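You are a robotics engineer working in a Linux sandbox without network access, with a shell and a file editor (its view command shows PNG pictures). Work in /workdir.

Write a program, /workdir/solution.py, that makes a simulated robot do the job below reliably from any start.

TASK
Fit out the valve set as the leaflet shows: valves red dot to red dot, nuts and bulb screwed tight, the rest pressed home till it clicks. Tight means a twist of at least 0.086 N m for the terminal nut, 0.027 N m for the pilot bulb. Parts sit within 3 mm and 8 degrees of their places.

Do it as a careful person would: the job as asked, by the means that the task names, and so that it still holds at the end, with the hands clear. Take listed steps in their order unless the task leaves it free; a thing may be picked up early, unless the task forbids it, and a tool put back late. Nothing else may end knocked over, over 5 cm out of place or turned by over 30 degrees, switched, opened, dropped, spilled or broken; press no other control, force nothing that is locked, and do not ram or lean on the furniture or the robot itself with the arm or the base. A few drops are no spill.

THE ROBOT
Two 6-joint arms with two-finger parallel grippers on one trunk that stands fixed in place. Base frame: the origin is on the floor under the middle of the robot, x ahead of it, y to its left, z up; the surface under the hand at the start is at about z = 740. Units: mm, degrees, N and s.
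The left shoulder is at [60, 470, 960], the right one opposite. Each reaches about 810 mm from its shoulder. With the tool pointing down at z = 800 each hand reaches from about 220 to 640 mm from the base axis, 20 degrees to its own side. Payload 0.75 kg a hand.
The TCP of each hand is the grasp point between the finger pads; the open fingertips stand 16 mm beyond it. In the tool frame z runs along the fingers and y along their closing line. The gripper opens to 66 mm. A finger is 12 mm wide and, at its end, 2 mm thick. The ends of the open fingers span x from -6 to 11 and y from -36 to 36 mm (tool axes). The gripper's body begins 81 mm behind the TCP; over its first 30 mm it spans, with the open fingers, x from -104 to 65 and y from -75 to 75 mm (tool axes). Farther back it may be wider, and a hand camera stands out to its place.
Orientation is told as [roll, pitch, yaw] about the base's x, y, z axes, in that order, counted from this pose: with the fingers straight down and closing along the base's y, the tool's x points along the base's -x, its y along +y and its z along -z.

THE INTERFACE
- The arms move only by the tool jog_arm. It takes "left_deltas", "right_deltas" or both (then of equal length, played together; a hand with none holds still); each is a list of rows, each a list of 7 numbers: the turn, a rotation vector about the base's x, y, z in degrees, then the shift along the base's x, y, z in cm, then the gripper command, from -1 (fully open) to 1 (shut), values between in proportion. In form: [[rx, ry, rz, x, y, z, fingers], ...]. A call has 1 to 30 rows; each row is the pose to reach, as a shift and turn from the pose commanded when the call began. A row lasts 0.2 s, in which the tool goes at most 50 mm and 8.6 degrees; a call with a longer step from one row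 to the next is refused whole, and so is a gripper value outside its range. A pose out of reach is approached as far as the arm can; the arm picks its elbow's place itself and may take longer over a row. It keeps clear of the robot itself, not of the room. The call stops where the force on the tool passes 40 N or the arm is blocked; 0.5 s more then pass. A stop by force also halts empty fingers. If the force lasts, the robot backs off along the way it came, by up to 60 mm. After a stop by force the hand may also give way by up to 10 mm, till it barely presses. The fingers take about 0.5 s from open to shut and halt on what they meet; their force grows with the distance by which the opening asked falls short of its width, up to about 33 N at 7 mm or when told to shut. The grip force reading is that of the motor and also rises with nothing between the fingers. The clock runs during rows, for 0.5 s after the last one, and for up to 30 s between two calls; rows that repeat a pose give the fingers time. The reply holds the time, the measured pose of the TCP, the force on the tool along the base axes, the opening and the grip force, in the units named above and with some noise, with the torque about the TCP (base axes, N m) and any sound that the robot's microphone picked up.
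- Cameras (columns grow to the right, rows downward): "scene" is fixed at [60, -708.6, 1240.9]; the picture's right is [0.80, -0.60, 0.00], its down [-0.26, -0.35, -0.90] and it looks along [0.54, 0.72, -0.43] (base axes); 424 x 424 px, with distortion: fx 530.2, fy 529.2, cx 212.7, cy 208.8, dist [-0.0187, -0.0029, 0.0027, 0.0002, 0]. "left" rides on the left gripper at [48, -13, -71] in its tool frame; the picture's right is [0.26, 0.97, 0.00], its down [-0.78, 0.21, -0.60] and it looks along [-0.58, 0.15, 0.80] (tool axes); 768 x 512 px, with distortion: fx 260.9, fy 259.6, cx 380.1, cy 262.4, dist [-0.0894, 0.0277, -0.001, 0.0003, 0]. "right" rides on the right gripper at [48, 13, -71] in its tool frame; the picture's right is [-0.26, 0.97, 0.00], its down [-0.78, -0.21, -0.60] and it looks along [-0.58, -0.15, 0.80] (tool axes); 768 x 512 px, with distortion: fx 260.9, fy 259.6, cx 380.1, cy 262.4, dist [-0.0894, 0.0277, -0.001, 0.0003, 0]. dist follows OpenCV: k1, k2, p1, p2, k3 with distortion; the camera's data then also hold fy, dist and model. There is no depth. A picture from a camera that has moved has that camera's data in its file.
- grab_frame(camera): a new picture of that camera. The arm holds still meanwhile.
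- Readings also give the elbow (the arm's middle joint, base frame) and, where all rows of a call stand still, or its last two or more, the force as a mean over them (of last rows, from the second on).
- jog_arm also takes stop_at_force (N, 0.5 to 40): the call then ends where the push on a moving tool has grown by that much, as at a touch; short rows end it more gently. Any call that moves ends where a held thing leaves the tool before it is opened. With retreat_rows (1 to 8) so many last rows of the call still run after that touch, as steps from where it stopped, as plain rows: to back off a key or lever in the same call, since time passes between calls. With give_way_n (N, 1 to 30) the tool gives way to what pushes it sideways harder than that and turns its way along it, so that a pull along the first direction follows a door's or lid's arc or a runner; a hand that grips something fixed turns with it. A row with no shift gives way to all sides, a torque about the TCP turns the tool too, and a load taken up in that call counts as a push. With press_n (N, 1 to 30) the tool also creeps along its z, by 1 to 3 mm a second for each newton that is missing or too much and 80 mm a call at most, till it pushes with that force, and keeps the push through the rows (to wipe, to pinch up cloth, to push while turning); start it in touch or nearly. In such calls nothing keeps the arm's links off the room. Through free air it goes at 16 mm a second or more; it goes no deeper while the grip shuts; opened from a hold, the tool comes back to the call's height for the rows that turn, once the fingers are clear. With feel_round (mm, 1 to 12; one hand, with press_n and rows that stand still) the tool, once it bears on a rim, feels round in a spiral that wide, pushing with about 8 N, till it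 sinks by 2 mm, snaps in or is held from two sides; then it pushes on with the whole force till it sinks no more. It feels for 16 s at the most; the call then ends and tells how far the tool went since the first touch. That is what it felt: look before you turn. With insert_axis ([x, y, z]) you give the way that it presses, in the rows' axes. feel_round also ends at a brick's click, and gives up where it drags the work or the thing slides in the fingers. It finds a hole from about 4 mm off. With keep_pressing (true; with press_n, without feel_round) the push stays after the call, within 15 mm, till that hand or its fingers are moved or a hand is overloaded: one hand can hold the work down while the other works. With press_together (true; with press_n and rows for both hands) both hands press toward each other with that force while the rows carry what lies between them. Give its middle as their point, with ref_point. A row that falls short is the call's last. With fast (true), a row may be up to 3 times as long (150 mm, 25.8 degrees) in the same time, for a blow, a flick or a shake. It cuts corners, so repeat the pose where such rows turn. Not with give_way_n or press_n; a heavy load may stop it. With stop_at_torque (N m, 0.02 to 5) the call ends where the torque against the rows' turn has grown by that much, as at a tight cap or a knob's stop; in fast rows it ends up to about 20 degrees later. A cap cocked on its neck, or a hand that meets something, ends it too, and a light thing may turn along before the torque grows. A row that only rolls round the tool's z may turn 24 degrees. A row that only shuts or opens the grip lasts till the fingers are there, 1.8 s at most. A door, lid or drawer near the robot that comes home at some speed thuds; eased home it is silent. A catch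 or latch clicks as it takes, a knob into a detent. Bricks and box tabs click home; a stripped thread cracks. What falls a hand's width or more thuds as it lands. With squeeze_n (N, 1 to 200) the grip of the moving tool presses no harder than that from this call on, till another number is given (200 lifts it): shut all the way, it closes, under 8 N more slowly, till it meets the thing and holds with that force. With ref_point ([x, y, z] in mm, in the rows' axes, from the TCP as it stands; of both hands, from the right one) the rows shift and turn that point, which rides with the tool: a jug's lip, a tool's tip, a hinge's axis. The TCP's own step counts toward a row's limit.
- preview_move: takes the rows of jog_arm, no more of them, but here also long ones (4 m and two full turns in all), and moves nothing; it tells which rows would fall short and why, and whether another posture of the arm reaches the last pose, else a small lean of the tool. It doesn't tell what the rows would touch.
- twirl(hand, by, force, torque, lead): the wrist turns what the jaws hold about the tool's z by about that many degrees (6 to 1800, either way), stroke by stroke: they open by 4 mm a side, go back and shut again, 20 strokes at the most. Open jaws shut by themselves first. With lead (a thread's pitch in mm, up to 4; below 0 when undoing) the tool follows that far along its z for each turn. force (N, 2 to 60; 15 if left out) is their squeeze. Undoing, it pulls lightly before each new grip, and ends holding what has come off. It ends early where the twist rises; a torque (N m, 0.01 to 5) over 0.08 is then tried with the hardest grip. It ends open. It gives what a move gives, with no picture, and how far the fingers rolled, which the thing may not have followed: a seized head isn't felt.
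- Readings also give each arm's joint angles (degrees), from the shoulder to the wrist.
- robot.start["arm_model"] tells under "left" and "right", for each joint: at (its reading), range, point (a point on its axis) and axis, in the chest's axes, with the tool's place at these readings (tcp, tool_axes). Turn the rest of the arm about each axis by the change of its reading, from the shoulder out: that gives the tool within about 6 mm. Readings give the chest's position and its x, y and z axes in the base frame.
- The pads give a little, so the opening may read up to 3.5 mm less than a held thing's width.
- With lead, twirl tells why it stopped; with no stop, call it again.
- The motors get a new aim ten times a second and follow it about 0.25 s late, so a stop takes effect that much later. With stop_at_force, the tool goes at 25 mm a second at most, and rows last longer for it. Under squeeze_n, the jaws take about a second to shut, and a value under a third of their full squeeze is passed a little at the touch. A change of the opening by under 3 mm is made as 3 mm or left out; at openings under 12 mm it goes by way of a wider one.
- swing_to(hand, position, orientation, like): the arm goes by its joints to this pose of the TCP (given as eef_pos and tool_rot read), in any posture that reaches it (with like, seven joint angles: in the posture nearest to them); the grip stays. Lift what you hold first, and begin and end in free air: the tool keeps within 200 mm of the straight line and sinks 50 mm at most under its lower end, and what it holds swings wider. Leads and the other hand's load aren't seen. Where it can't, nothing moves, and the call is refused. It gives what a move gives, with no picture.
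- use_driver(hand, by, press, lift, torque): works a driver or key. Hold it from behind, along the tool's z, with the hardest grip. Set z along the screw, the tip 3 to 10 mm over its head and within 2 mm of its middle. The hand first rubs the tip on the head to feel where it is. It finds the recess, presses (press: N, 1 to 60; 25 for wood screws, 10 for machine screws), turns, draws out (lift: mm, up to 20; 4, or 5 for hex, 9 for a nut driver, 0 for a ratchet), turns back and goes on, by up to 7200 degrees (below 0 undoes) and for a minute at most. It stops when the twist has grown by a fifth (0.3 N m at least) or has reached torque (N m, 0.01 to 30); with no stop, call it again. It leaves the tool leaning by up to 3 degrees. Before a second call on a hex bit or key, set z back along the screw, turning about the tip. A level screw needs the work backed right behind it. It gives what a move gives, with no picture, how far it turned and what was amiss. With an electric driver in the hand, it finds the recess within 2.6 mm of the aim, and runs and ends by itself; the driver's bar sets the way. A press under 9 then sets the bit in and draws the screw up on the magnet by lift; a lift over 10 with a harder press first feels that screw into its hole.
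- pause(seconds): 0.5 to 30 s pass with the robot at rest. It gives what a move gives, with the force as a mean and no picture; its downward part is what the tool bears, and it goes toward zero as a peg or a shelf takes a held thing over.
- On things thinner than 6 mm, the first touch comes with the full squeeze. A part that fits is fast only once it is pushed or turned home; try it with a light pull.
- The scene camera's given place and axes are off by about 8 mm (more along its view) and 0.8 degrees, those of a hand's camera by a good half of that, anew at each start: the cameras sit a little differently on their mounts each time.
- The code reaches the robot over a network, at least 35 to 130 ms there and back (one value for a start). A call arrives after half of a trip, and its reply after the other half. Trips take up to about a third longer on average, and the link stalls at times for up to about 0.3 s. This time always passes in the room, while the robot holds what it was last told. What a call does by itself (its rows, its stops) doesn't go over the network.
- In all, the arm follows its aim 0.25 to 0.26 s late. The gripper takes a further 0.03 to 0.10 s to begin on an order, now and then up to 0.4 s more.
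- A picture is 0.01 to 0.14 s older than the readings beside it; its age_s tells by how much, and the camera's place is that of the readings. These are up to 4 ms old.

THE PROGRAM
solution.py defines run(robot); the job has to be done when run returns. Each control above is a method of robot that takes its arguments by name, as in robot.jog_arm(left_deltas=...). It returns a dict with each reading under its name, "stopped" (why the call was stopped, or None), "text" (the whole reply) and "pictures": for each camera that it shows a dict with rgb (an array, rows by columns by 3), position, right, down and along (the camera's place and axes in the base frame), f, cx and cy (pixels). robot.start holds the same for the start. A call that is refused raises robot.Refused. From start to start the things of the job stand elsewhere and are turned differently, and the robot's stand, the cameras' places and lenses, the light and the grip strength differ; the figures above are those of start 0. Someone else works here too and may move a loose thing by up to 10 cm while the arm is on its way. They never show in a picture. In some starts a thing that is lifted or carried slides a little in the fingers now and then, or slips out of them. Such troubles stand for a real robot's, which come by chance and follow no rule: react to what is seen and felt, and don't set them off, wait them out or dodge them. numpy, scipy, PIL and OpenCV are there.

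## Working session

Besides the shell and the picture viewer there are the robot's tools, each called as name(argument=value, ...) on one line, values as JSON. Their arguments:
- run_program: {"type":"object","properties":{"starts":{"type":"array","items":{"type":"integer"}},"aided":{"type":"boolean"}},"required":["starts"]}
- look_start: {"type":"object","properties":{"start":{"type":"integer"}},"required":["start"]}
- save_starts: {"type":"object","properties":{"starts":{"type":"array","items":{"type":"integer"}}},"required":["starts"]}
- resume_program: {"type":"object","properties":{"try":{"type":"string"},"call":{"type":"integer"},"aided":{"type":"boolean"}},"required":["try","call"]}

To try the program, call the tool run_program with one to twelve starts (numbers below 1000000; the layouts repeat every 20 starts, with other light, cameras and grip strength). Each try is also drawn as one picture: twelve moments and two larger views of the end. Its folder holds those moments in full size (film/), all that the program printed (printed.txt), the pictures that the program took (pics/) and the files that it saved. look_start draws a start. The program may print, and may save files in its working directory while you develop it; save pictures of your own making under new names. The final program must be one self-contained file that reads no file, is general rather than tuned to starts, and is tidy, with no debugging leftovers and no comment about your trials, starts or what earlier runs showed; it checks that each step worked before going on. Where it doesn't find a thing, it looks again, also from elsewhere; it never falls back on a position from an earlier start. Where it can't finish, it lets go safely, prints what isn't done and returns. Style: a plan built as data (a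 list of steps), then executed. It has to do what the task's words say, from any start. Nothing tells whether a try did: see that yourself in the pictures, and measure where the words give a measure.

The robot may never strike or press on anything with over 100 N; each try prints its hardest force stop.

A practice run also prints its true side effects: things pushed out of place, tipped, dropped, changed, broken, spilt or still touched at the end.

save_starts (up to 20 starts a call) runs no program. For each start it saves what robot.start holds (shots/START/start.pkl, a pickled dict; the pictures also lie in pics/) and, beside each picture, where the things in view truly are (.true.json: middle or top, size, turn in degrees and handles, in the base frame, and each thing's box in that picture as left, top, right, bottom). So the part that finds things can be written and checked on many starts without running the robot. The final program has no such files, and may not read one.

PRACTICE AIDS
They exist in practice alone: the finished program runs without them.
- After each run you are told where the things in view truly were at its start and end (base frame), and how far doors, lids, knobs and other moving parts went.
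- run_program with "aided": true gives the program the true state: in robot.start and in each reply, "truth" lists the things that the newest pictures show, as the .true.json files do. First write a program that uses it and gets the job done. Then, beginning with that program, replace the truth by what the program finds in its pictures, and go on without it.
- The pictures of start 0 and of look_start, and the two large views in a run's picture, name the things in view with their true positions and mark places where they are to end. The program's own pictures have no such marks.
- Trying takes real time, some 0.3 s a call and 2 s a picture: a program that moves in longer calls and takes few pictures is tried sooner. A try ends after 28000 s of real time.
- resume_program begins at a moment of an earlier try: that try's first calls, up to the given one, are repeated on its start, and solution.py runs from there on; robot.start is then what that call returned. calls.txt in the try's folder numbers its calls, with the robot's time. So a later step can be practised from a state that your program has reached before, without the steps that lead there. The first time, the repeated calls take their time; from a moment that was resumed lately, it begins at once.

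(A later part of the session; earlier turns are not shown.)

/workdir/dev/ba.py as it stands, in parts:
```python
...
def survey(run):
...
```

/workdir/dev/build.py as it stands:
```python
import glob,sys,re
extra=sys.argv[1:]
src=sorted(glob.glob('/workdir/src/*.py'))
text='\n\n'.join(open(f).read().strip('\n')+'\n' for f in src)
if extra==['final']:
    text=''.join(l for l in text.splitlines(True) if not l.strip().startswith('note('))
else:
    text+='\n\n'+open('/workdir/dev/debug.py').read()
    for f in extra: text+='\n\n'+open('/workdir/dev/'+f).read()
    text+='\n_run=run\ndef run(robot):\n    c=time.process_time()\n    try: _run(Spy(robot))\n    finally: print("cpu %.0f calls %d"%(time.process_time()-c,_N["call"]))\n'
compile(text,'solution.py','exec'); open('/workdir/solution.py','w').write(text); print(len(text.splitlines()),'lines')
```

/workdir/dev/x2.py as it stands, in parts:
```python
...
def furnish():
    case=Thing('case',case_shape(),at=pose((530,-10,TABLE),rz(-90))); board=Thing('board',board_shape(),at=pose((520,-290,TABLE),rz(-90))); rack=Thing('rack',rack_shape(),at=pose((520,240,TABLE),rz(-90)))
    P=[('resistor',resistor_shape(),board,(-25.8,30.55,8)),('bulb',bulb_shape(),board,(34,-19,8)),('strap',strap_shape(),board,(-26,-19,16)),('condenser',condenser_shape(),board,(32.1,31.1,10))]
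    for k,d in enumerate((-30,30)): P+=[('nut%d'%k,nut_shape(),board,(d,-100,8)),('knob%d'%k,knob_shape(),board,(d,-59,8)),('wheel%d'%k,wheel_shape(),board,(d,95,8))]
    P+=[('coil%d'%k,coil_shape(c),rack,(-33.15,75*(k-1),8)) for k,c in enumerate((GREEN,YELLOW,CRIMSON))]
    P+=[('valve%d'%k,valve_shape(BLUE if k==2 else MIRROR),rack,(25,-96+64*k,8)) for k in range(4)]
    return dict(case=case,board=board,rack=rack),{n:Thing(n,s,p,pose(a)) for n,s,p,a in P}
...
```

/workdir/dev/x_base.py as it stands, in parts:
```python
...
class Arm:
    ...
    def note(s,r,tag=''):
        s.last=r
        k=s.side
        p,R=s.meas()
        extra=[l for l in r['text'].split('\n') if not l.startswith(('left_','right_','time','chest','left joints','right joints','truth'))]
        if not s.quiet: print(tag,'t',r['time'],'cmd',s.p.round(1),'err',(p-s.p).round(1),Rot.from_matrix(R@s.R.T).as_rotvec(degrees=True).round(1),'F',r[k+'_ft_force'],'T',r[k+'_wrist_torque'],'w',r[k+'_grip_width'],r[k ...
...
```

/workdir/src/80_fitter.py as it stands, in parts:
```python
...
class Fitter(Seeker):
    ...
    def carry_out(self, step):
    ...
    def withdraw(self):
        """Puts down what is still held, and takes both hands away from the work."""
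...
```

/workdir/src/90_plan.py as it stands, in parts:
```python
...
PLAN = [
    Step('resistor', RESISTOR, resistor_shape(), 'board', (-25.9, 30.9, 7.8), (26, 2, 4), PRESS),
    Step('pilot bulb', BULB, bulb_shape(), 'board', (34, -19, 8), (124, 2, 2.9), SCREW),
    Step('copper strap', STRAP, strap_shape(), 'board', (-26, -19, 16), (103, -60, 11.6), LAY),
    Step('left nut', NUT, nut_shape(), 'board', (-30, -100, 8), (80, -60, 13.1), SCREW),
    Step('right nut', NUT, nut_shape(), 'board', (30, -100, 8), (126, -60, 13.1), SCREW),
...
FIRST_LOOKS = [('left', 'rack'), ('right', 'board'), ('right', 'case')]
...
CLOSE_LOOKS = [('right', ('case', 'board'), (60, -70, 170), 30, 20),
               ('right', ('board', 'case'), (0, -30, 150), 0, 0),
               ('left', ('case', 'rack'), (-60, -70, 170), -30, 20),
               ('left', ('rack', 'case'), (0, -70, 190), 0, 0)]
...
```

run_program(starts=[704,705,707,709,710,712,713,715,717,721,722,731])

```text
start 704: the program ran to its end; ended at 1337 s after 913 calls; force stops 0; side effects: none; picture: runs/029_start704/film.png
truly, at the start (base frame, mm): valve set case middle [483.0, -4.0, 777.0], turned -97.0 degrees; copper strap middle [559.0, -269.0, 760.0], turned -78.0 degrees; silvered valve middle [527.0, 233.0, 791.0], turned -74.0 degrees; silvered valve middle [650.0, 269.0, 791.0], turned -74.0 degrees; silvered valve middle [466.0, 215.0, 791.0], turned -74.0 degrees; blue valve middle [589.0, 251.0, 791.0], turned -74.0 degrees; red coil middle [614.0, 319.0, 787.0], turned -74.0 degrees; green coil middle [470.0, 277.0, 787.0], turned -74.0 degrees; yellow coil middle [542.0, 298.0, 787.0], turned -74.0 degrees; plug-in condenser middle [620.0, -315.0, 773.0], turned -78.0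 degrees; resistor cartridge middle [608.0, -258.0, 754.0], turned -78.0 degrees; tuning wheel middle [670.0, -241.0, 758.0], turned -78.0 degrees; tuning wheel middle [682.0, -300.0, 758.0], turned -78.0 degrees; small knob middle [519.0, -273.0, 756.0], turned -78.0 degrees; small knob middle [532.0, -332.0, 756.0], turned -78.0 degrees; terminal nut middle [479.0, -281.0, 753.0], turned -78.0 degrees
truly, at the end (base frame, mm): valve set case middle [480.0, -6.0, 777.0], turned -97.0 degrees; copper strap middle [408.0, -99.0, 808.0], turned -97.0 degrees; silvered valve middle [546.0, 22.0, 837.0], turned -98.0 degrees; silvered valve middle [555.0, 95.0, 837.0], turned -98.0 degrees; silvered valve middle [537.0, -49.0, 837.0], turned -97.0 degrees; blue valve middle [527.0, -122.0, 837.0], turned -98.0 degrees; red coil middle [498.0, 113.0, 832.0], turned -97.0 degrees; green coil middle [492.0, 68.0, 832.0], turned -97.0 degrees; yellow coil middle [486.0, 22.0, 832.0], turned -98.0 degrees; plug-in condenser middle [472.0, -83.0, 816.0], turned -97.0 degrees; resistor cartridge middle [479.0, -31.0, 802.0], turned -97.0 degrees; tuning wheel middle [438.0, 116.0, 804.0], turned -23.0 degrees; tuning wheel middle [430.0, 59.0, 804.0], turned -37.0 degrees; small knob middle [421.0, 6.0, 803.0], turned -52.0 degrees; small knob middle [416.0, -31.0, 803.0], turned -37.0 degrees; terminal nut middle [410.0, -77.0, 811.0], turned 5.0 degrees
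All parts are fitted.

start 705: the program ran to its end; ended at 1471 s after 995 calls; force stops 0; side effects: none; picture: runs/029_start705/film.png
truly, at the start (base frame, mm): valve set case middle [501.0, 2.0, 777.0], turned -90.0 degrees; copper strap middle [574.0, -264.0, 760.0], turned -92.0 degrees; silvered valve middle [464.0, 279.0, 791.0], turned -111.0 degrees; silvered valve middle [584.0, 234.0, 791.0], turned -111.0 degrees; silvered valve middle [404.0, 302.0, 791.0], turned -111.0 degrees; blue valve middle [524.0, 257.0, 791.0], turned -111.0 degrees; red coil middle [585.0, 296.0, 787.0], turned -111.0 degrees; green coil middle [445.0, 349.0, 787.0], turned -111.0 degrees; yellow coil middle [515.0, 322.0, 787.0], turned -111.0 degrees; plug-in condenser middle [622.0, -324.0, 773.0], turned -92.0 degrees; resistor cartridge middle [623.0, -266.0, 754.0], turned -92.0 degrees; tuning wheel middle [688.0, -264.0, 758.0], turned -92.0 degrees; tuning wheel middle [686.0, -324.0, 758.0], turned -92.0 degrees; small knob middle [534.0, -259.0, 756.0], turned -92.0 degrees; small knob middle [532.0, -319.0, 756.0], turned -92.0 degrees; terminal nut middle [493.0, -258.0, 753.0], turned -92.0 degrees
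truly, at the end (base frame, mm): valve set case middle [498.0, 1.0, 777.0], turned -91.0 degrees; copper strap middle [437.0, -102.0, 808.0], turned -91.0 degrees; silvered valve middle [560.0, 37.0, 837.0], turned -91.0 degrees; silvered valve middle [561.0, 109.0, 837.0], turned -91.0 degrees; silvered valve middle [560.0, -36.0, 837.0], turned -90.0 degrees; blue valve middle [558.0, -108.0, 837.0], turned -91.0 degrees; red coil middle [501.0, 121.0, 832.0], turned -91.0 degrees; green coil middle [501.0, 75.0, 832.0], turned -92.0 degrees; yellow coil middle [500.0, 29.0, 832.0], turned -89.0 degrees; plug-in condenser middle [499.0, -77.0, 816.0], turned -91.0 degrees; resistor cartridge middle [500.0, -24.0, 802.0], turned -91.0 degrees; tuning wheel middle [441.0, 116.0, 804.0], turned -16.0 degrees; tuning wheel middle [441.0, 58.0, 804.0], turned -45.0 degrees; small knob middle [438.0, 5.0, 803.0], turned -61.0 degrees; small knob middle [438.0, -33.0, 803.0], turned -60.0 degrees; terminal nut middle [437.0, -79.0, 811.0], turned -13.0 degrees
All parts are fitted.

start 707: the program ran to its end; ended at 122 s after 120 calls; force stops 0; side effects: none; picture: runs/029_start707/film.png
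truly, at the start (base frame, mm): valve set case middle [562.0, 6.0, 777.0], turned -89.0 degrees; copper strap middle [523.0, -273.0, 760.0], turned -75.0 degrees; silvered valve middle [541.0, 248.0, 791.0], turned -66.0 degrees; silvered valve middle [658.0, 301.0, 791.0], turned -66.0 degrees; silvered valve middle [483.0, 222.0, 791.0], turned -66.0 degrees; blue valve middle [599.0, 275.0, 791.0], turned -66.0 degrees; red coil middle [615.0, 345.0, 787.0], turned -66.0 degrees; green coil middle [478.0, 284.0, 787.0], turned -66.0 degrees; yellow coil middle [546.0, 314.0, 787.0], turned -66.0 degrees; plug-in condenser middle [586.0, -316.0, 773.0], turned -75.0 degrees; resistor cartridge middle [571.0, -260.0, 754.0], turned -75.0 degrees; tuning wheel middle [632.0, -239.0, 758.0], turned -75.0 degrees; tuning wheel middle [647.0, -297.0, 758.0], turned -75.0 degrees; small knob middle [483.0, -279.0, 756.0], turned -75.0 degrees; small knob middle [499.0, -337.0, 756.0], turned -75.0 degrees; terminal nut middle [444.0, -290.0, 753.0], turned -75.0 degrees
truly, at the end (base frame, mm): valve set case middle [562.0, 6.0, 777.0], turned -89.0 degrees; copper strap middle [523.0, -273.0, 760.0], turned -75.0 degrees; silvered valve middle [541.0, 248.0, 791.0], turned -66.0 degrees; silvered valve middle [658.0, 301.0, 791.0], turned -66.0 degrees; silvered valve middle [483.0, 222.0, 791.0], turned -66.0 degrees; blue valve middle [599.0, 275.0, 791.0], turned -66.0 degrees; red coil middle [615.0, 345.0, 787.0], turned -66.0 degrees; green coil middle [478.0, 284.0, 787.0], turned -66.0 degrees; yellow coil middle [546.0, 314.0, 787.0], turned -66.0 degrees; plug-in condenser middle [586.0, -316.0, 773.0], turned -75.0 degrees; resistor cartridge middle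 [571.0, -260.0, 754.0], turned -75.0 degrees; tuning wheel middle [632.0, -239.0, 758.0], turned -75.0 degrees; tuning wheel middle [647.0, -297.0, 758.0], turned -75.0 degrees; small knob middle [483.0, -279.0, 756.0], turned -75.0 degrees; small knob middle [499.0, -337.0, 756.0], turned -75.0 degrees; terminal nut middle [444.0, -290.0, 753.0], turned -75.0 degrees
resistor: the fingers did not close on the resistor
resistor: the resistor is out of reach
resistor: the resistor is out of reach
resistor: the resistor is out of reach
resistor: the resistor is out of reach
resistor: the resistor is out of reach
resistor: the resistor is out of reach
resistor: the resistor is out of reach
resistor: the resistor is out of reach
resistor: the resistor is out of reach
Stopped: the resistor is out of reach.
Not done: resistor, pilot bulb, copper strap, left nut, right nut, left knob, right knob, left wheel, right wheel, condenser, green coil, yellow coil, red coil, third valve, second valve, blue valve, first valve.

start 709: the program ran to its end; ended at 1335 s after 949 calls; force stops 0; side effects: none; picture: runs/029_start709/film.png
truly, at the start (base frame, mm): valve set case middle [498.0, -2.0, 777.0], turned -87.0 degrees; copper strap middle [526.0, -263.0, 760.0], turned -114.0 degrees; silvered valve middle [492.0, 274.0, 791.0], turned -99.0 degrees; silvered valve middle [618.0, 253.0, 791.0], turned -99.0 degrees; silvered valve middle [428.0, 284.0, 791.0], turned -99.0 degrees; blue valve middle [555.0, 263.0, 791.0], turned -99.0 degrees; red coil middle [606.0, 314.0, 787.0], turned -99.0 degrees; green coil middle [458.0, 338.0, 787.0], turned -99.0 degrees; yellow coil middle [532.0, 326.0, 787.0], turned -99.0 degrees; plug-in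 condenser middle [548.0, -337.0, 773.0], turned -114.0 degrees; resistor cartridge middle [571.0, -283.0, 754.0], turned -114.0 degrees; tuning wheel middle [632.0, -306.0, 758.0], turned -114.0 degrees; tuning wheel middle [607.0, -361.0, 758.0], turned -114.0 degrees; small knob middle [491.0, -243.0, 756.0], turned -114.0 degrees; small knob middle [467.0, -298.0, 756.0], turned -114.0 degrees; terminal nut middle [454.0, -226.0, 753.0], turned -114.0 degrees
truly, at the end (base frame, mm): valve set case middle [496.0, -3.0, 777.0], turned -87.0 degrees; copper strap middle [442.0, -109.0, 808.0], turned -87.0 degrees; silvered valve middle [556.0, 36.0, 837.0], turned -87.0 degrees; silvered valve middle [552.0, 108.0, 837.0], turned -87.0 degrees; silvered valve middle [560.0, -36.0, 837.0], turned -87.0 degrees; blue valve middle [563.0, -108.0, 837.0], turned -87.0 degrees; red coil middle [492.0, 117.0, 832.0], turned -87.0 degrees; green coil middle [494.0, 71.0, 832.0], turned -87.0 degrees; yellow coil middle [497.0, 25.0, 832.0], turned -86.0 degrees; plug-in condenser middle [502.0, -81.0, 816.0], turned -87.0 degrees; resistor cartridge middle [499.0, -28.0, 803.0], turned -87.0 degrees; tuning wheel middle [432.0, 109.0, 804.0], turned -102.0 degrees; tuning wheel middle [435.0, 51.0, 804.0], turned -57.0 degrees; small knob middle [436.0, -2.0, 803.0], turned -102.0 degrees; small knob middle [438.0, -40.0, 803.0], turned -87.0 degrees; terminal nut middle [440.0, -86.0, 811.0], turned -30.0 degrees
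All parts are fitted.

start 710: the program ran to its end; ended at 1548 s after 1079 calls; force stops 0; side effects: none; picture: runs/029_start710/film.png
truly, at the start (base frame, mm): valve set case middle [533.0, -1.0, 777.0], turned -79.0 degrees; copper strap middle [479.0, -254.0, 760.0], turned -110.0 degrees; silvered valve middle [458.0, 261.0, 791.0], turned -90.0 degrees; silvered valve middle [586.0, 260.0, 791.0], turned -90.0 degrees; silvered valve middle [394.0, 261.0, 791.0], turned -90.0 degrees; blue valve middle [522.0, 261.0, 791.0], turned -90.0 degrees; red coil middle [565.0, 318.0, 787.0], turned -90.0 degrees; green coil middle [415.0, 319.0, 787.0], turned -90.0 degrees; yellow coil middle [490.0, 319.0, 787.0], turned -90.0 degrees; plug-in condenser middle [507.0, -326.0, 773.0], turned -110.0 degrees; resistor cartridge middle [526.0, -271.0, 754.0], turned -110.0 degrees; tuning wheel middle [588.0, -289.0, 758.0], turned -110.0 degrees; tuning wheel middle [568.0, -345.0, 758.0], turned -110.0 degrees; small knob middle [443.0, -237.0, 756.0], turned -110.0 degrees; small knob middle [423.0, -294.0, 756.0], turned -110.0 degrees; terminal nut middle [404.0, -223.0, 753.0], turned -110.0 degrees
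truly, at the end (base frame, mm): valve set case middle [531.0, -3.0, 777.0], turned -79.0 degrees; copper strap middle [491.0, -115.0, 808.0], turned -79.0 degrees; silvered valve middle [586.0, 44.0, 837.0], turned -78.0 degrees; silvered valve middle [571.0, 115.0, 837.0], turned -80.0 degrees; silvered valve middle [598.0, -27.0, 837.0], turned -80.0 degrees; blue valve middle [612.0, -97.0, 837.0], turned -79.0 degrees; red coil middle [511.0, 116.0, 832.0], turned -79.0 degrees; green coil middle [519.0, 70.0, 832.0], turned -79.0 degrees; yellow coil middle [528.0, 25.0, 832.0], turned -79.0 degrees; plug-in condenser middle [548.0, -79.0, 816.0], turned -79.0 degrees; resistor cartridge middle [538.0, -28.0, 802.0], turned -79.0 degrees; tuning wheel middle [463.0, 43.0, 804.0], turned -34.0 degrees; small knob middle [471.0, -10.0, 803.0], turned -64.0 degrees; small knob middle [478.0, -47.0, 803.0], turned -79.0 degrees; terminal nut middle [487.0, -92.0, 811.0], turned -30.0 degrees; terminal nut middle [496.0, -138.0, 811.0], turned -14.0 degrees
All parts are fitted.

start 712: the program ran to its end; ended at 1489 s after 1075 calls; force stops 0; side effects: none; picture: runs/029_start712/film.png
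truly, at the start (base frame, mm): valve set case middle [557.0, 2.0, 777.0], turned -92.0 degrees; copper strap middle [471.0, -245.0, 760.0], turned -86.0 degrees; silvered valve middle [457.0, 229.0, 791.0], turned -78.0 degrees; silvered valve middle [582.0, 256.0, 791.0], turned -78.0 degrees; silvered valve middle [395.0, 215.0, 791.0], turned -78.0 degrees; blue valve middle [520.0, 242.0, 791.0], turned -78.0 degrees; red coil middle [549.0, 308.0, 787.0], turned -78.0 degrees; green coil middle [403.0, 276.0, 787.0], turned -78.0 degrees; yellow coil middle [476.0, 292.0, 787.0], turned -78.0 degrees; plug-in condenser middle [524.0, -300.0, 773.0], turned -86.0 degrees; resistor cartridge middle [520.0, -242.0, 754.0], turned -86.0 degrees; tuning wheel middle [584.0, -234.0, 758.0], turned -86.0 degrees; tuning wheel middle [588.0, -293.0, 758.0], turned -86.0 degrees; small knob middle [431.0, -244.0, 756.0], turned -86.0 degrees; small knob middle [435.0, -303.0, 756.0], turned -86.0 degrees; terminal nut middle [390.0, -246.0, 753.0], turned -86.0 degrees
truly, at the end (base frame, mm): valve set case middle [555.0, 1.0, 777.0], turned -93.0 degrees; copper strap middle [491.0, -99.0, 808.0], turned -92.0 degrees; silvered valve middle [618.0, 34.0, 837.0], turned -92.0 degrees; silvered valve middle [620.0, 106.0, 837.0], turned -92.0 degrees; silvered valve middle [615.0, -38.0, 837.0], turned -93.0 degrees; blue valve middle [612.0, -109.0, 837.0], turned -92.0 degrees; red coil middle [562.0, 121.0, 832.0], turned -91.0 degrees; green coil middle [560.0, 75.0, 832.0], turned -92.0 degrees; yellow coil middle [558.0, 29.0, 832.0], turned -92.0 degrees; plug-in condenser middle [553.0, -77.0, 816.0], turned -92.0 degrees; resistor cartridge middle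 [556.0, -24.0, 803.0], turned -93.0 degrees; tuning wheel middle [502.0, 118.0, 804.0], turned -33.0 degrees; tuning wheel middle [499.0, 60.0, 804.0], turned -122.0 degrees; small knob middle [495.0, 8.0, 803.0], turned -123.0 degrees; small knob middle [493.0, -30.0, 803.0], turned -107.0 degrees; terminal nut middle [491.0, -76.0, 811.0], turned 161.0 degrees
All parts are fitted.

start 713: the program ran to its end; ended at 1598 s after 1107 calls; force stops 0; side effects: none; picture: runs/029_start713/film.png
truly, at the start (base frame, mm): valve set case middle [524.0, 8.0, 777.0], turned -87.0 degrees; copper strap middle [447.0, -240.0, 760.0], turned -99.0 degrees; silvered valve middle [399.0, 235.0, 791.0], turned -91.0 degrees; silvered valve middle [527.0, 233.0, 791.0], turned -91.0 degrees; silvered valve middle [335.0, 235.0, 791.0], turned -91.0 degrees; blue valve middle [463.0, 234.0, 791.0], turned -91.0 degrees; red coil middle [506.0, 292.0, 787.0], turned -91.0 degrees; green coil middle [356.0, 293.0, 787.0], turned -91.0 degrees; yellow coil middle [431.0, 292.0, 787.0], turned -91.0 degrees; plug-in condenser middle [488.0, -305.0, 773.0], turned -99.0 degrees; resistor cartridge middle [496.0, -248.0, 754.0], turned -99.0 degrees; tuning wheel middle [560.0, -253.0, 758.0], turned -99.0 degrees; tuning wheel middle [551.0, -313.0, 758.0], turned -99.0 degrees; small knob middle [408.0, -230.0, 756.0], turned -99.0 degrees; small knob middle [399.0, -290.0, 756.0], turned -99.0 degrees; terminal nut middle [368.0, -224.0, 753.0], turned -99.0 degrees
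truly, at the end (base frame, mm): valve set case middle [518.0, 13.0, 777.0], turned -85.0 degrees; copper strap middle [467.0, -95.0, 808.0], turned -85.0 degrees; silvered valve middle [577.0, 54.0, 837.0], turned -85.0 degrees; silvered valve middle [571.0, 126.0, 837.0], turned -86.0 degrees; silvered valve middle [582.0, -18.0, 837.0], turned -85.0 degrees; blue valve middle [588.0, -90.0, 837.0], turned -85.0 degrees; red coil middle [510.0, 133.0, 832.0], turned -86.0 degrees; green coil middle [514.0, 87.0, 832.0], turned -86.0 degrees; yellow coil middle [518.0, 41.0, 832.0], turned -86.0 degrees; plug-in condenser middle [526.0, -65.0, 816.0], turned -86.0 degrees; resistor cartridge middle [522.0, -13.0, 802.0], turned -85.0 degrees; tuning wheel middle [451.0, 123.0, 804.0], turned 5.0 degrees; tuning wheel middle [455.0, 65.0, 804.0], turned -25.0 degrees; small knob middle [458.0, 12.0, 803.0], turned -19.0 degrees; small knob middle [461.0, -26.0, 803.0], turned -26.0 degrees; terminal nut middle [465.0, -72.0, 811.0], turned -16.0 degrees
left knob: the left knob is not where it was
second valve: the second valve is not seen in its place
All parts are fitted.

start 715: the program ran to its end; ended at 1659 s after 1123 calls; force stops 0; side effects: none; picture: runs/029_start715/film.png
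truly, at the start (base frame, mm): valve set case middle [558.0, 8.0, 777.0], turned -86.0 degrees; copper strap middle [552.0, -248.0, 760.0], turned -107.0 degrees; silvered valve middle [470.0, 266.0, 791.0], turned -106.0 degrees; silvered valve middle [593.0, 232.0, 791.0], turned -106.0 degrees; silvered valve middle [408.0, 283.0, 791.0], turned -106.0 degrees; blue valve middle [531.0, 249.0, 791.0], turned -106.0 degrees; red coil middle [588.0, 293.0, 787.0], turned -106.0 degrees; green coil middle [444.0, 334.0, 787.0], turned -106.0 degrees; yellow coil middle [516.0, 313.0, 787.0], turned -106.0 degrees; plug-in condenser middle [584.0, -318.0, 773.0], turned -107.0 degrees; resistor cartridge middle [600.0, -262.0, 754.0], turned -107.0 degrees; tuning wheel middle [663.0, -277.0, 758.0], turned -107.0 degrees; tuning wheel middle [646.0, -334.0, 758.0], turned -107.0 degrees; small knob middle [515.0, -233.0, 756.0], turned -107.0 degrees; small knob middle [498.0, -290.0, 756.0], turned -107.0 degrees; terminal nut middle [476.0, -221.0, 753.0], turned -107.0 degrees
truly, at the end (base frame, mm): valve set case middle [557.0, 7.0, 777.0], turned -86.0 degrees; copper strap middle [505.0, -99.0, 808.0], turned -86.0 degrees; silvered valve middle [616.0, 48.0, 837.0], turned -86.0 degrees; silvered valve middle [611.0, 120.0, 837.0], turned -86.0 degrees; silvered valve middle [621.0, -25.0, 837.0], turned -87.0 degrees; blue valve middle [626.0, -97.0, 837.0], turned -86.0 degrees; red coil middle [551.0, 127.0, 832.0], turned -85.0 degrees; green coil middle [554.0, 81.0, 832.0], turned -85.0 degrees; yellow coil middle [557.0, 35.0, 832.0], turned -85.0 degrees; plug-in condenser middle [565.0, -70.0, 816.0], turned -87.0 degrees; resistor cartridge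 middle [561.0, -19.0, 802.0], turned -86.0 degrees; tuning wheel middle [491.0, 118.0, 804.0], turned -26.0 degrees; tuning wheel middle [495.0, 60.0, 804.0], turned -35.0 degrees; small knob middle [497.0, 7.0, 803.0], turned -116.0 degrees; small knob middle [500.0, -31.0, 803.0], turned -116.0 degrees; terminal nut middle [503.0, -77.0, 811.0], turned -59.0 degrees
All parts are fitted.

start 717: the program ran to its end; ended at 1456 s after 1068 calls; force stops 0; side effects: none; picture: runs/029_start717/film.png
truly, at the start (base frame, mm): valve set case middle [575.0, 1.0, 777.0], turned -83.0 degrees; copper strap middle [557.0, -251.0, 760.0], turned -80.0 degrees; silvered valve middle [476.0, 285.0, 791.0], turned -116.0 degrees; silvered valve middle [592.0, 230.0, 791.0], turned -116.0 degrees; silvered valve middle [419.0, 313.0, 791.0], turned -116.0 degrees; blue valve middle [534.0, 257.0, 791.0], turned -116.0 degrees; red coil middle [598.0, 291.0, 787.0], turned -116.0 degrees; green coil middle [463.0, 356.0, 787.0], turned -116.0 degrees; yellow coil middle [530.0, 323.0, 787.0], turned -116.0 degrees; plug-in condenser middle [616.0, -299.0, 773.0], turned -80.0 degrees; resistor cartridge middle [606.0, -242.0, 754.0], turned -80.0 degrees; tuning wheel middle [668.0, -227.0, 758.0], turned -80.0 degrees; tuning wheel middle [679.0, -286.0, 758.0], turned -80.0 degrees; small knob middle [517.0, -255.0, 756.0], turned -80.0 degrees; small knob middle [528.0, -314.0, 756.0], turned -80.0 degrees; terminal nut middle [476.0, -262.0, 753.0], turned -80.0 degrees
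truly, at the end (base frame, mm): valve set case middle [574.0, 0.0, 777.0], turned -83.0 degrees; copper strap middle [526.0, -109.0, 808.0], turned -83.0 degrees; silvered valve middle [631.0, 43.0, 837.0], turned -83.0 degrees; silvered valve middle [623.0, 115.0, 837.0], turned -84.0 degrees; silvered valve middle [639.0, -29.0, 837.0], turned -84.0 degrees; blue valve middle [647.0, -100.0, 837.0], turned -83.0 degrees; red coil middle [562.0, 120.0, 832.0], turned -83.0 degrees; green coil middle [567.0, 74.0, 832.0], turned -83.0 degrees; yellow coil middle [573.0, 28.0, 832.0], turned -84.0 degrees; plug-in condenser middle [585.0, -77.0, 816.0], turned -83.0 degrees; resistor cartridge middle [579.0, -25.0, 802.0], turned -83.0 degrees; tuning wheel middle [503.0, 108.0, 804.0], turned -24.0 degrees; tuning wheel middle [510.0, 50.0, 804.0], turned -39.0 degrees; small knob middle [514.0, -3.0, 803.0], turned -8.0 degrees; small knob middle [518.0, -40.0, 803.0], turned -24.0 degrees; terminal nut middle [523.0, -86.0, 812.0], turned 127.0 degrees
left nut: the left nut is not where it was
All parts are fitted.

start 721: the program ran to its end; ended at 1560 s after 1147 calls; force stops 0; side effects: none; picture: runs/029_start721/film.png
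truly, at the start (base frame, mm): valve set case middle [573.0, -6.0, 777.0], turned -91.0 degrees; copper strap middle [512.0, -256.0, 760.0], turned -80.0 degrees; silvered valve middle [560.0, 259.0, 791.0], turned -84.0 degrees; silvered valve middle [687.0, 273.0, 791.0], turned -84.0 degrees; silvered valve middle [496.0, 252.0, 791.0], turned -84.0 degrees; blue valve middle [623.0, 266.0, 791.0], turned -84.0 degrees; red coil middle [660.0, 328.0, 787.0], turned -84.0 degrees; green coil middle [511.0, 312.0, 787.0], turned -84.0 degrees; yellow coil middle [585.0, 320.0, 787.0], turned -84.0 degrees; plug-in condenser middle [571.0, -305.0, 773.0], turned -80.0 degrees; resistor cartridge middle [560.0, -248.0, 754.0], turned -80.0 degrees; tuning wheel middle [623.0, -234.0, 758.0], turned -80.0 degrees; tuning wheel middle [633.0, -293.0, 758.0], turned -80.0 degrees; small knob middle [471.0, -259.0, 756.0], turned -80.0 degrees; small knob middle [481.0, -318.0, 756.0], turned -80.0 degrees; terminal nut middle [431.0, -266.0, 753.0], turned -80.0 degrees
truly, at the end (base frame, mm): valve set case middle [572.0, -7.0, 777.0], turned -92.0 degrees; copper strap middle [510.0, -108.0, 808.0], turned -92.0 degrees; silvered valve middle [635.0, 28.0, 837.0], turned -92.0 degrees; silvered valve middle [637.0, 100.0, 837.0], turned -91.0 degrees; silvered valve middle [632.0, -44.0, 837.0], turned -93.0 degrees; blue valve middle [632.0, -116.0, 837.0], turned -92.0 degrees; red coil middle [578.0, 113.0, 832.0], turned -90.0 degrees; green coil middle [576.0, 67.0, 832.0], turned -90.0 degrees; yellow coil middle [575.0, 21.0, 832.0], turned -91.0 degrees; plug-in condenser middle [572.0, -85.0, 816.0], turned -92.0 degrees; resistor cartridge middle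 [574.0, -32.0, 802.0], turned -92.0 degrees; tuning wheel middle [518.0, 110.0, 804.0], turned -31.0 degrees; tuning wheel middle [516.0, 52.0, 804.0], turned -121.0 degrees; small knob middle [513.0, -1.0, 803.0], turned -17.0 degrees; small knob middle [512.0, -39.0, 803.0], turned -17.0 degrees; terminal nut middle [510.0, -85.0, 811.0], turned 176.0 degrees
All parts are fitted.

start 722: the program ran to its end; ended at 391 s after 324 calls; force stops 0; side effects: none; picture: runs/029_start722/film.png
truly, at the start (base frame, mm): valve set case middle [502.0, -97.0, 777.0], turned -95.0 degrees; copper strap middle [537.0, -328.0, 760.0], turned -86.0 degrees; silvered valve middle [467.0, 165.0, 791.0], turned -106.0 degrees; silvered valve middle [590.0, 129.0, 791.0], turned -106.0 degrees; silvered valve middle [406.0, 183.0, 791.0], turned -106.0 degrees; blue valve middle [529.0, 147.0, 791.0], turned -106.0 degrees; red coil middle [586.0, 190.0, 787.0], turned -106.0 degrees; green coil middle [442.0, 232.0, 787.0], turned -106.0 degrees; yellow coil middle [514.0, 211.0, 787.0], turned -106.0 degrees; plug-in condenser middle [591.0, -381.0, 773.0], turned -86.0 degrees; resistor cartridge middle [586.0, -324.0, 754.0], turned -86.0 degrees; tuning wheel middle [650.0, -315.0, 758.0], turned -86.0 degrees; tuning wheel middle [655.0, -375.0, 758.0], turned -86.0 degrees; small knob middle [497.0, -327.0, 756.0], turned -86.0 degrees; small knob middle [501.0, -386.0, 756.0], turned -86.0 degrees; terminal nut middle [456.0, -330.0, 753.0], turned -86.0 degrees
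truly, at the end (base frame, mm): valve set case middle [502.0, -97.0, 777.0], turned -95.0 degrees; copper strap middle [536.0, -328.0, 760.0], turned -86.0 degrees; silvered valve middle [467.0, 165.0, 791.0], turned -106.0 degrees; silvered valve middle [590.0, 129.0, 791.0], turned -106.0 degrees; silvered valve middle [406.0, 183.0, 791.0], turned -106.0 degrees; blue valve middle [529.0, 147.0, 791.0], turned -106.0 degrees; red coil middle [586.0, 190.0, 787.0], turned -106.0 degrees; green coil middle [442.0, 232.0, 787.0], turned -106.0 degrees; yellow coil middle [514.0, 211.0, 787.0], turned -106.0 degrees; plug-in condenser middle [590.0, -382.0, 773.0], turned -86.0 degrees; resistor cartridge middle [502.0, -122.0, 802.0], turned -95.0 degrees; tuning wheel middle [649.0, -315.0, 758.0], turned -86.0 degrees; tuning wheel middle [654.0, -375.0, 758.0], turned -86.0 degrees; small knob middle [493.0, -329.0, 756.0], turned -88.0 degrees; small knob middle [503.0, -357.0, 756.0], turned -86.0 degrees; terminal nut middle [455.0, -330.0, 753.0], turned -86.0 degrees
pilot bulb: the fingers did not close on the pilot bulb
pilot bulb: the pilot bulb is out of reach
pilot bulb: the fingers did not close on the pilot bulb
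pilot bulb: the pilot bulb is out of reach
pilot bulb: the pilot bulb is out of reach
pilot bulb: the pilot bulb is out of reach
pilot bulb: the pilot bulb is out of reach
pilot bulb: the pilot bulb is out of reach
pilot bulb: the pilot bulb is out of reach
pilot bulb: the pilot bulb is out of reach
Stopped: the pilot bulb is out of reach.
Not done: pilot bulb, copper strap, left nut, right nut, left knob, right knob, left wheel, right wheel, condenser, green coil, yellow coil, red coil, third valve, second valve, blue valve, first valve.

start 731: the program ran to its end; ended at 1457 s after 1047 calls; force stops 0; side effects: none; picture: runs/029_start731/film.png
truly, at the start (base frame, mm): valve set case middle [559.0, -8.0, 777.0], turned -84.0 degrees; copper strap middle [433.0, -254.0, 760.0], turned -83.0 degrees; silvered valve middle [464.0, 242.0, 791.0], turned -72.0 degrees; silvered valve middle [586.0, 282.0, 791.0], turned -72.0 degrees; silvered valve middle [404.0, 222.0, 791.0], turned -72.0 degrees; blue valve middle [525.0, 262.0, 791.0], turned -72.0 degrees; red coil middle [548.0, 330.0, 787.0], turned -72.0 degrees; green coil middle [405.0, 284.0, 787.0], turned -72.0 degrees; yellow coil middle [477.0, 307.0, 787.0], turned -72.0 degrees; plug-in condenser middle [490.0, -305.0, 773.0], turned -83.0 degrees; resistor cartridge middle [482.0, -247.0, 754.0], turned -83.0 degrees; tuning wheel middle [545.0, -235.0, 758.0], turned -83.0 degrees; tuning wheel middle [553.0, -295.0, 758.0], turned -83.0 degrees; small knob middle [393.0, -255.0, 756.0], turned -83.0 degrees; small knob middle [400.0, -315.0, 756.0], turned -83.0 degrees; terminal nut middle [352.0, -260.0, 753.0], turned -83.0 degrees
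truly, at the end (base frame, mm): valve set case middle [557.0, -10.0, 777.0], turned -85.0 degrees; copper strap middle [506.0, -118.0, 808.0], turned -85.0 degrees; silvered valve middle [614.0, 31.0, 837.0], turned -83.0 degrees; silvered valve middle [609.0, 103.0, 837.0], turned -85.0 degrees; silvered valve middle [621.0, -41.0, 837.0], turned -85.0 degrees; blue valve middle [628.0, -112.0, 837.0], turned -85.0 degrees; red coil middle [548.0, 110.0, 832.0], turned -84.0 degrees; green coil middle [552.0, 64.0, 832.0], turned -83.0 degrees; yellow coil middle [556.0, 18.0, 832.0], turned -85.0 degrees; plug-in condenser middle [566.0, -87.0, 816.0], turned -85.0 degrees; resistor cartridge middle [561.0, -36.0, 802.0], turned -85.0 degrees; tuning wheel middle [489.0, 100.0, 804.0], turned -145.0 degrees; tuning wheel middle [494.0, 42.0, 804.0], turned -130.0 degrees; small knob middle [497.0, -11.0, 803.0], turned -10.0 degrees; small knob middle [500.0, -49.0, 803.0], turned -115.0 degrees; terminal nut middle [504.0, -95.0, 811.0], turned -5.0 degrees
All parts are fitted.
```

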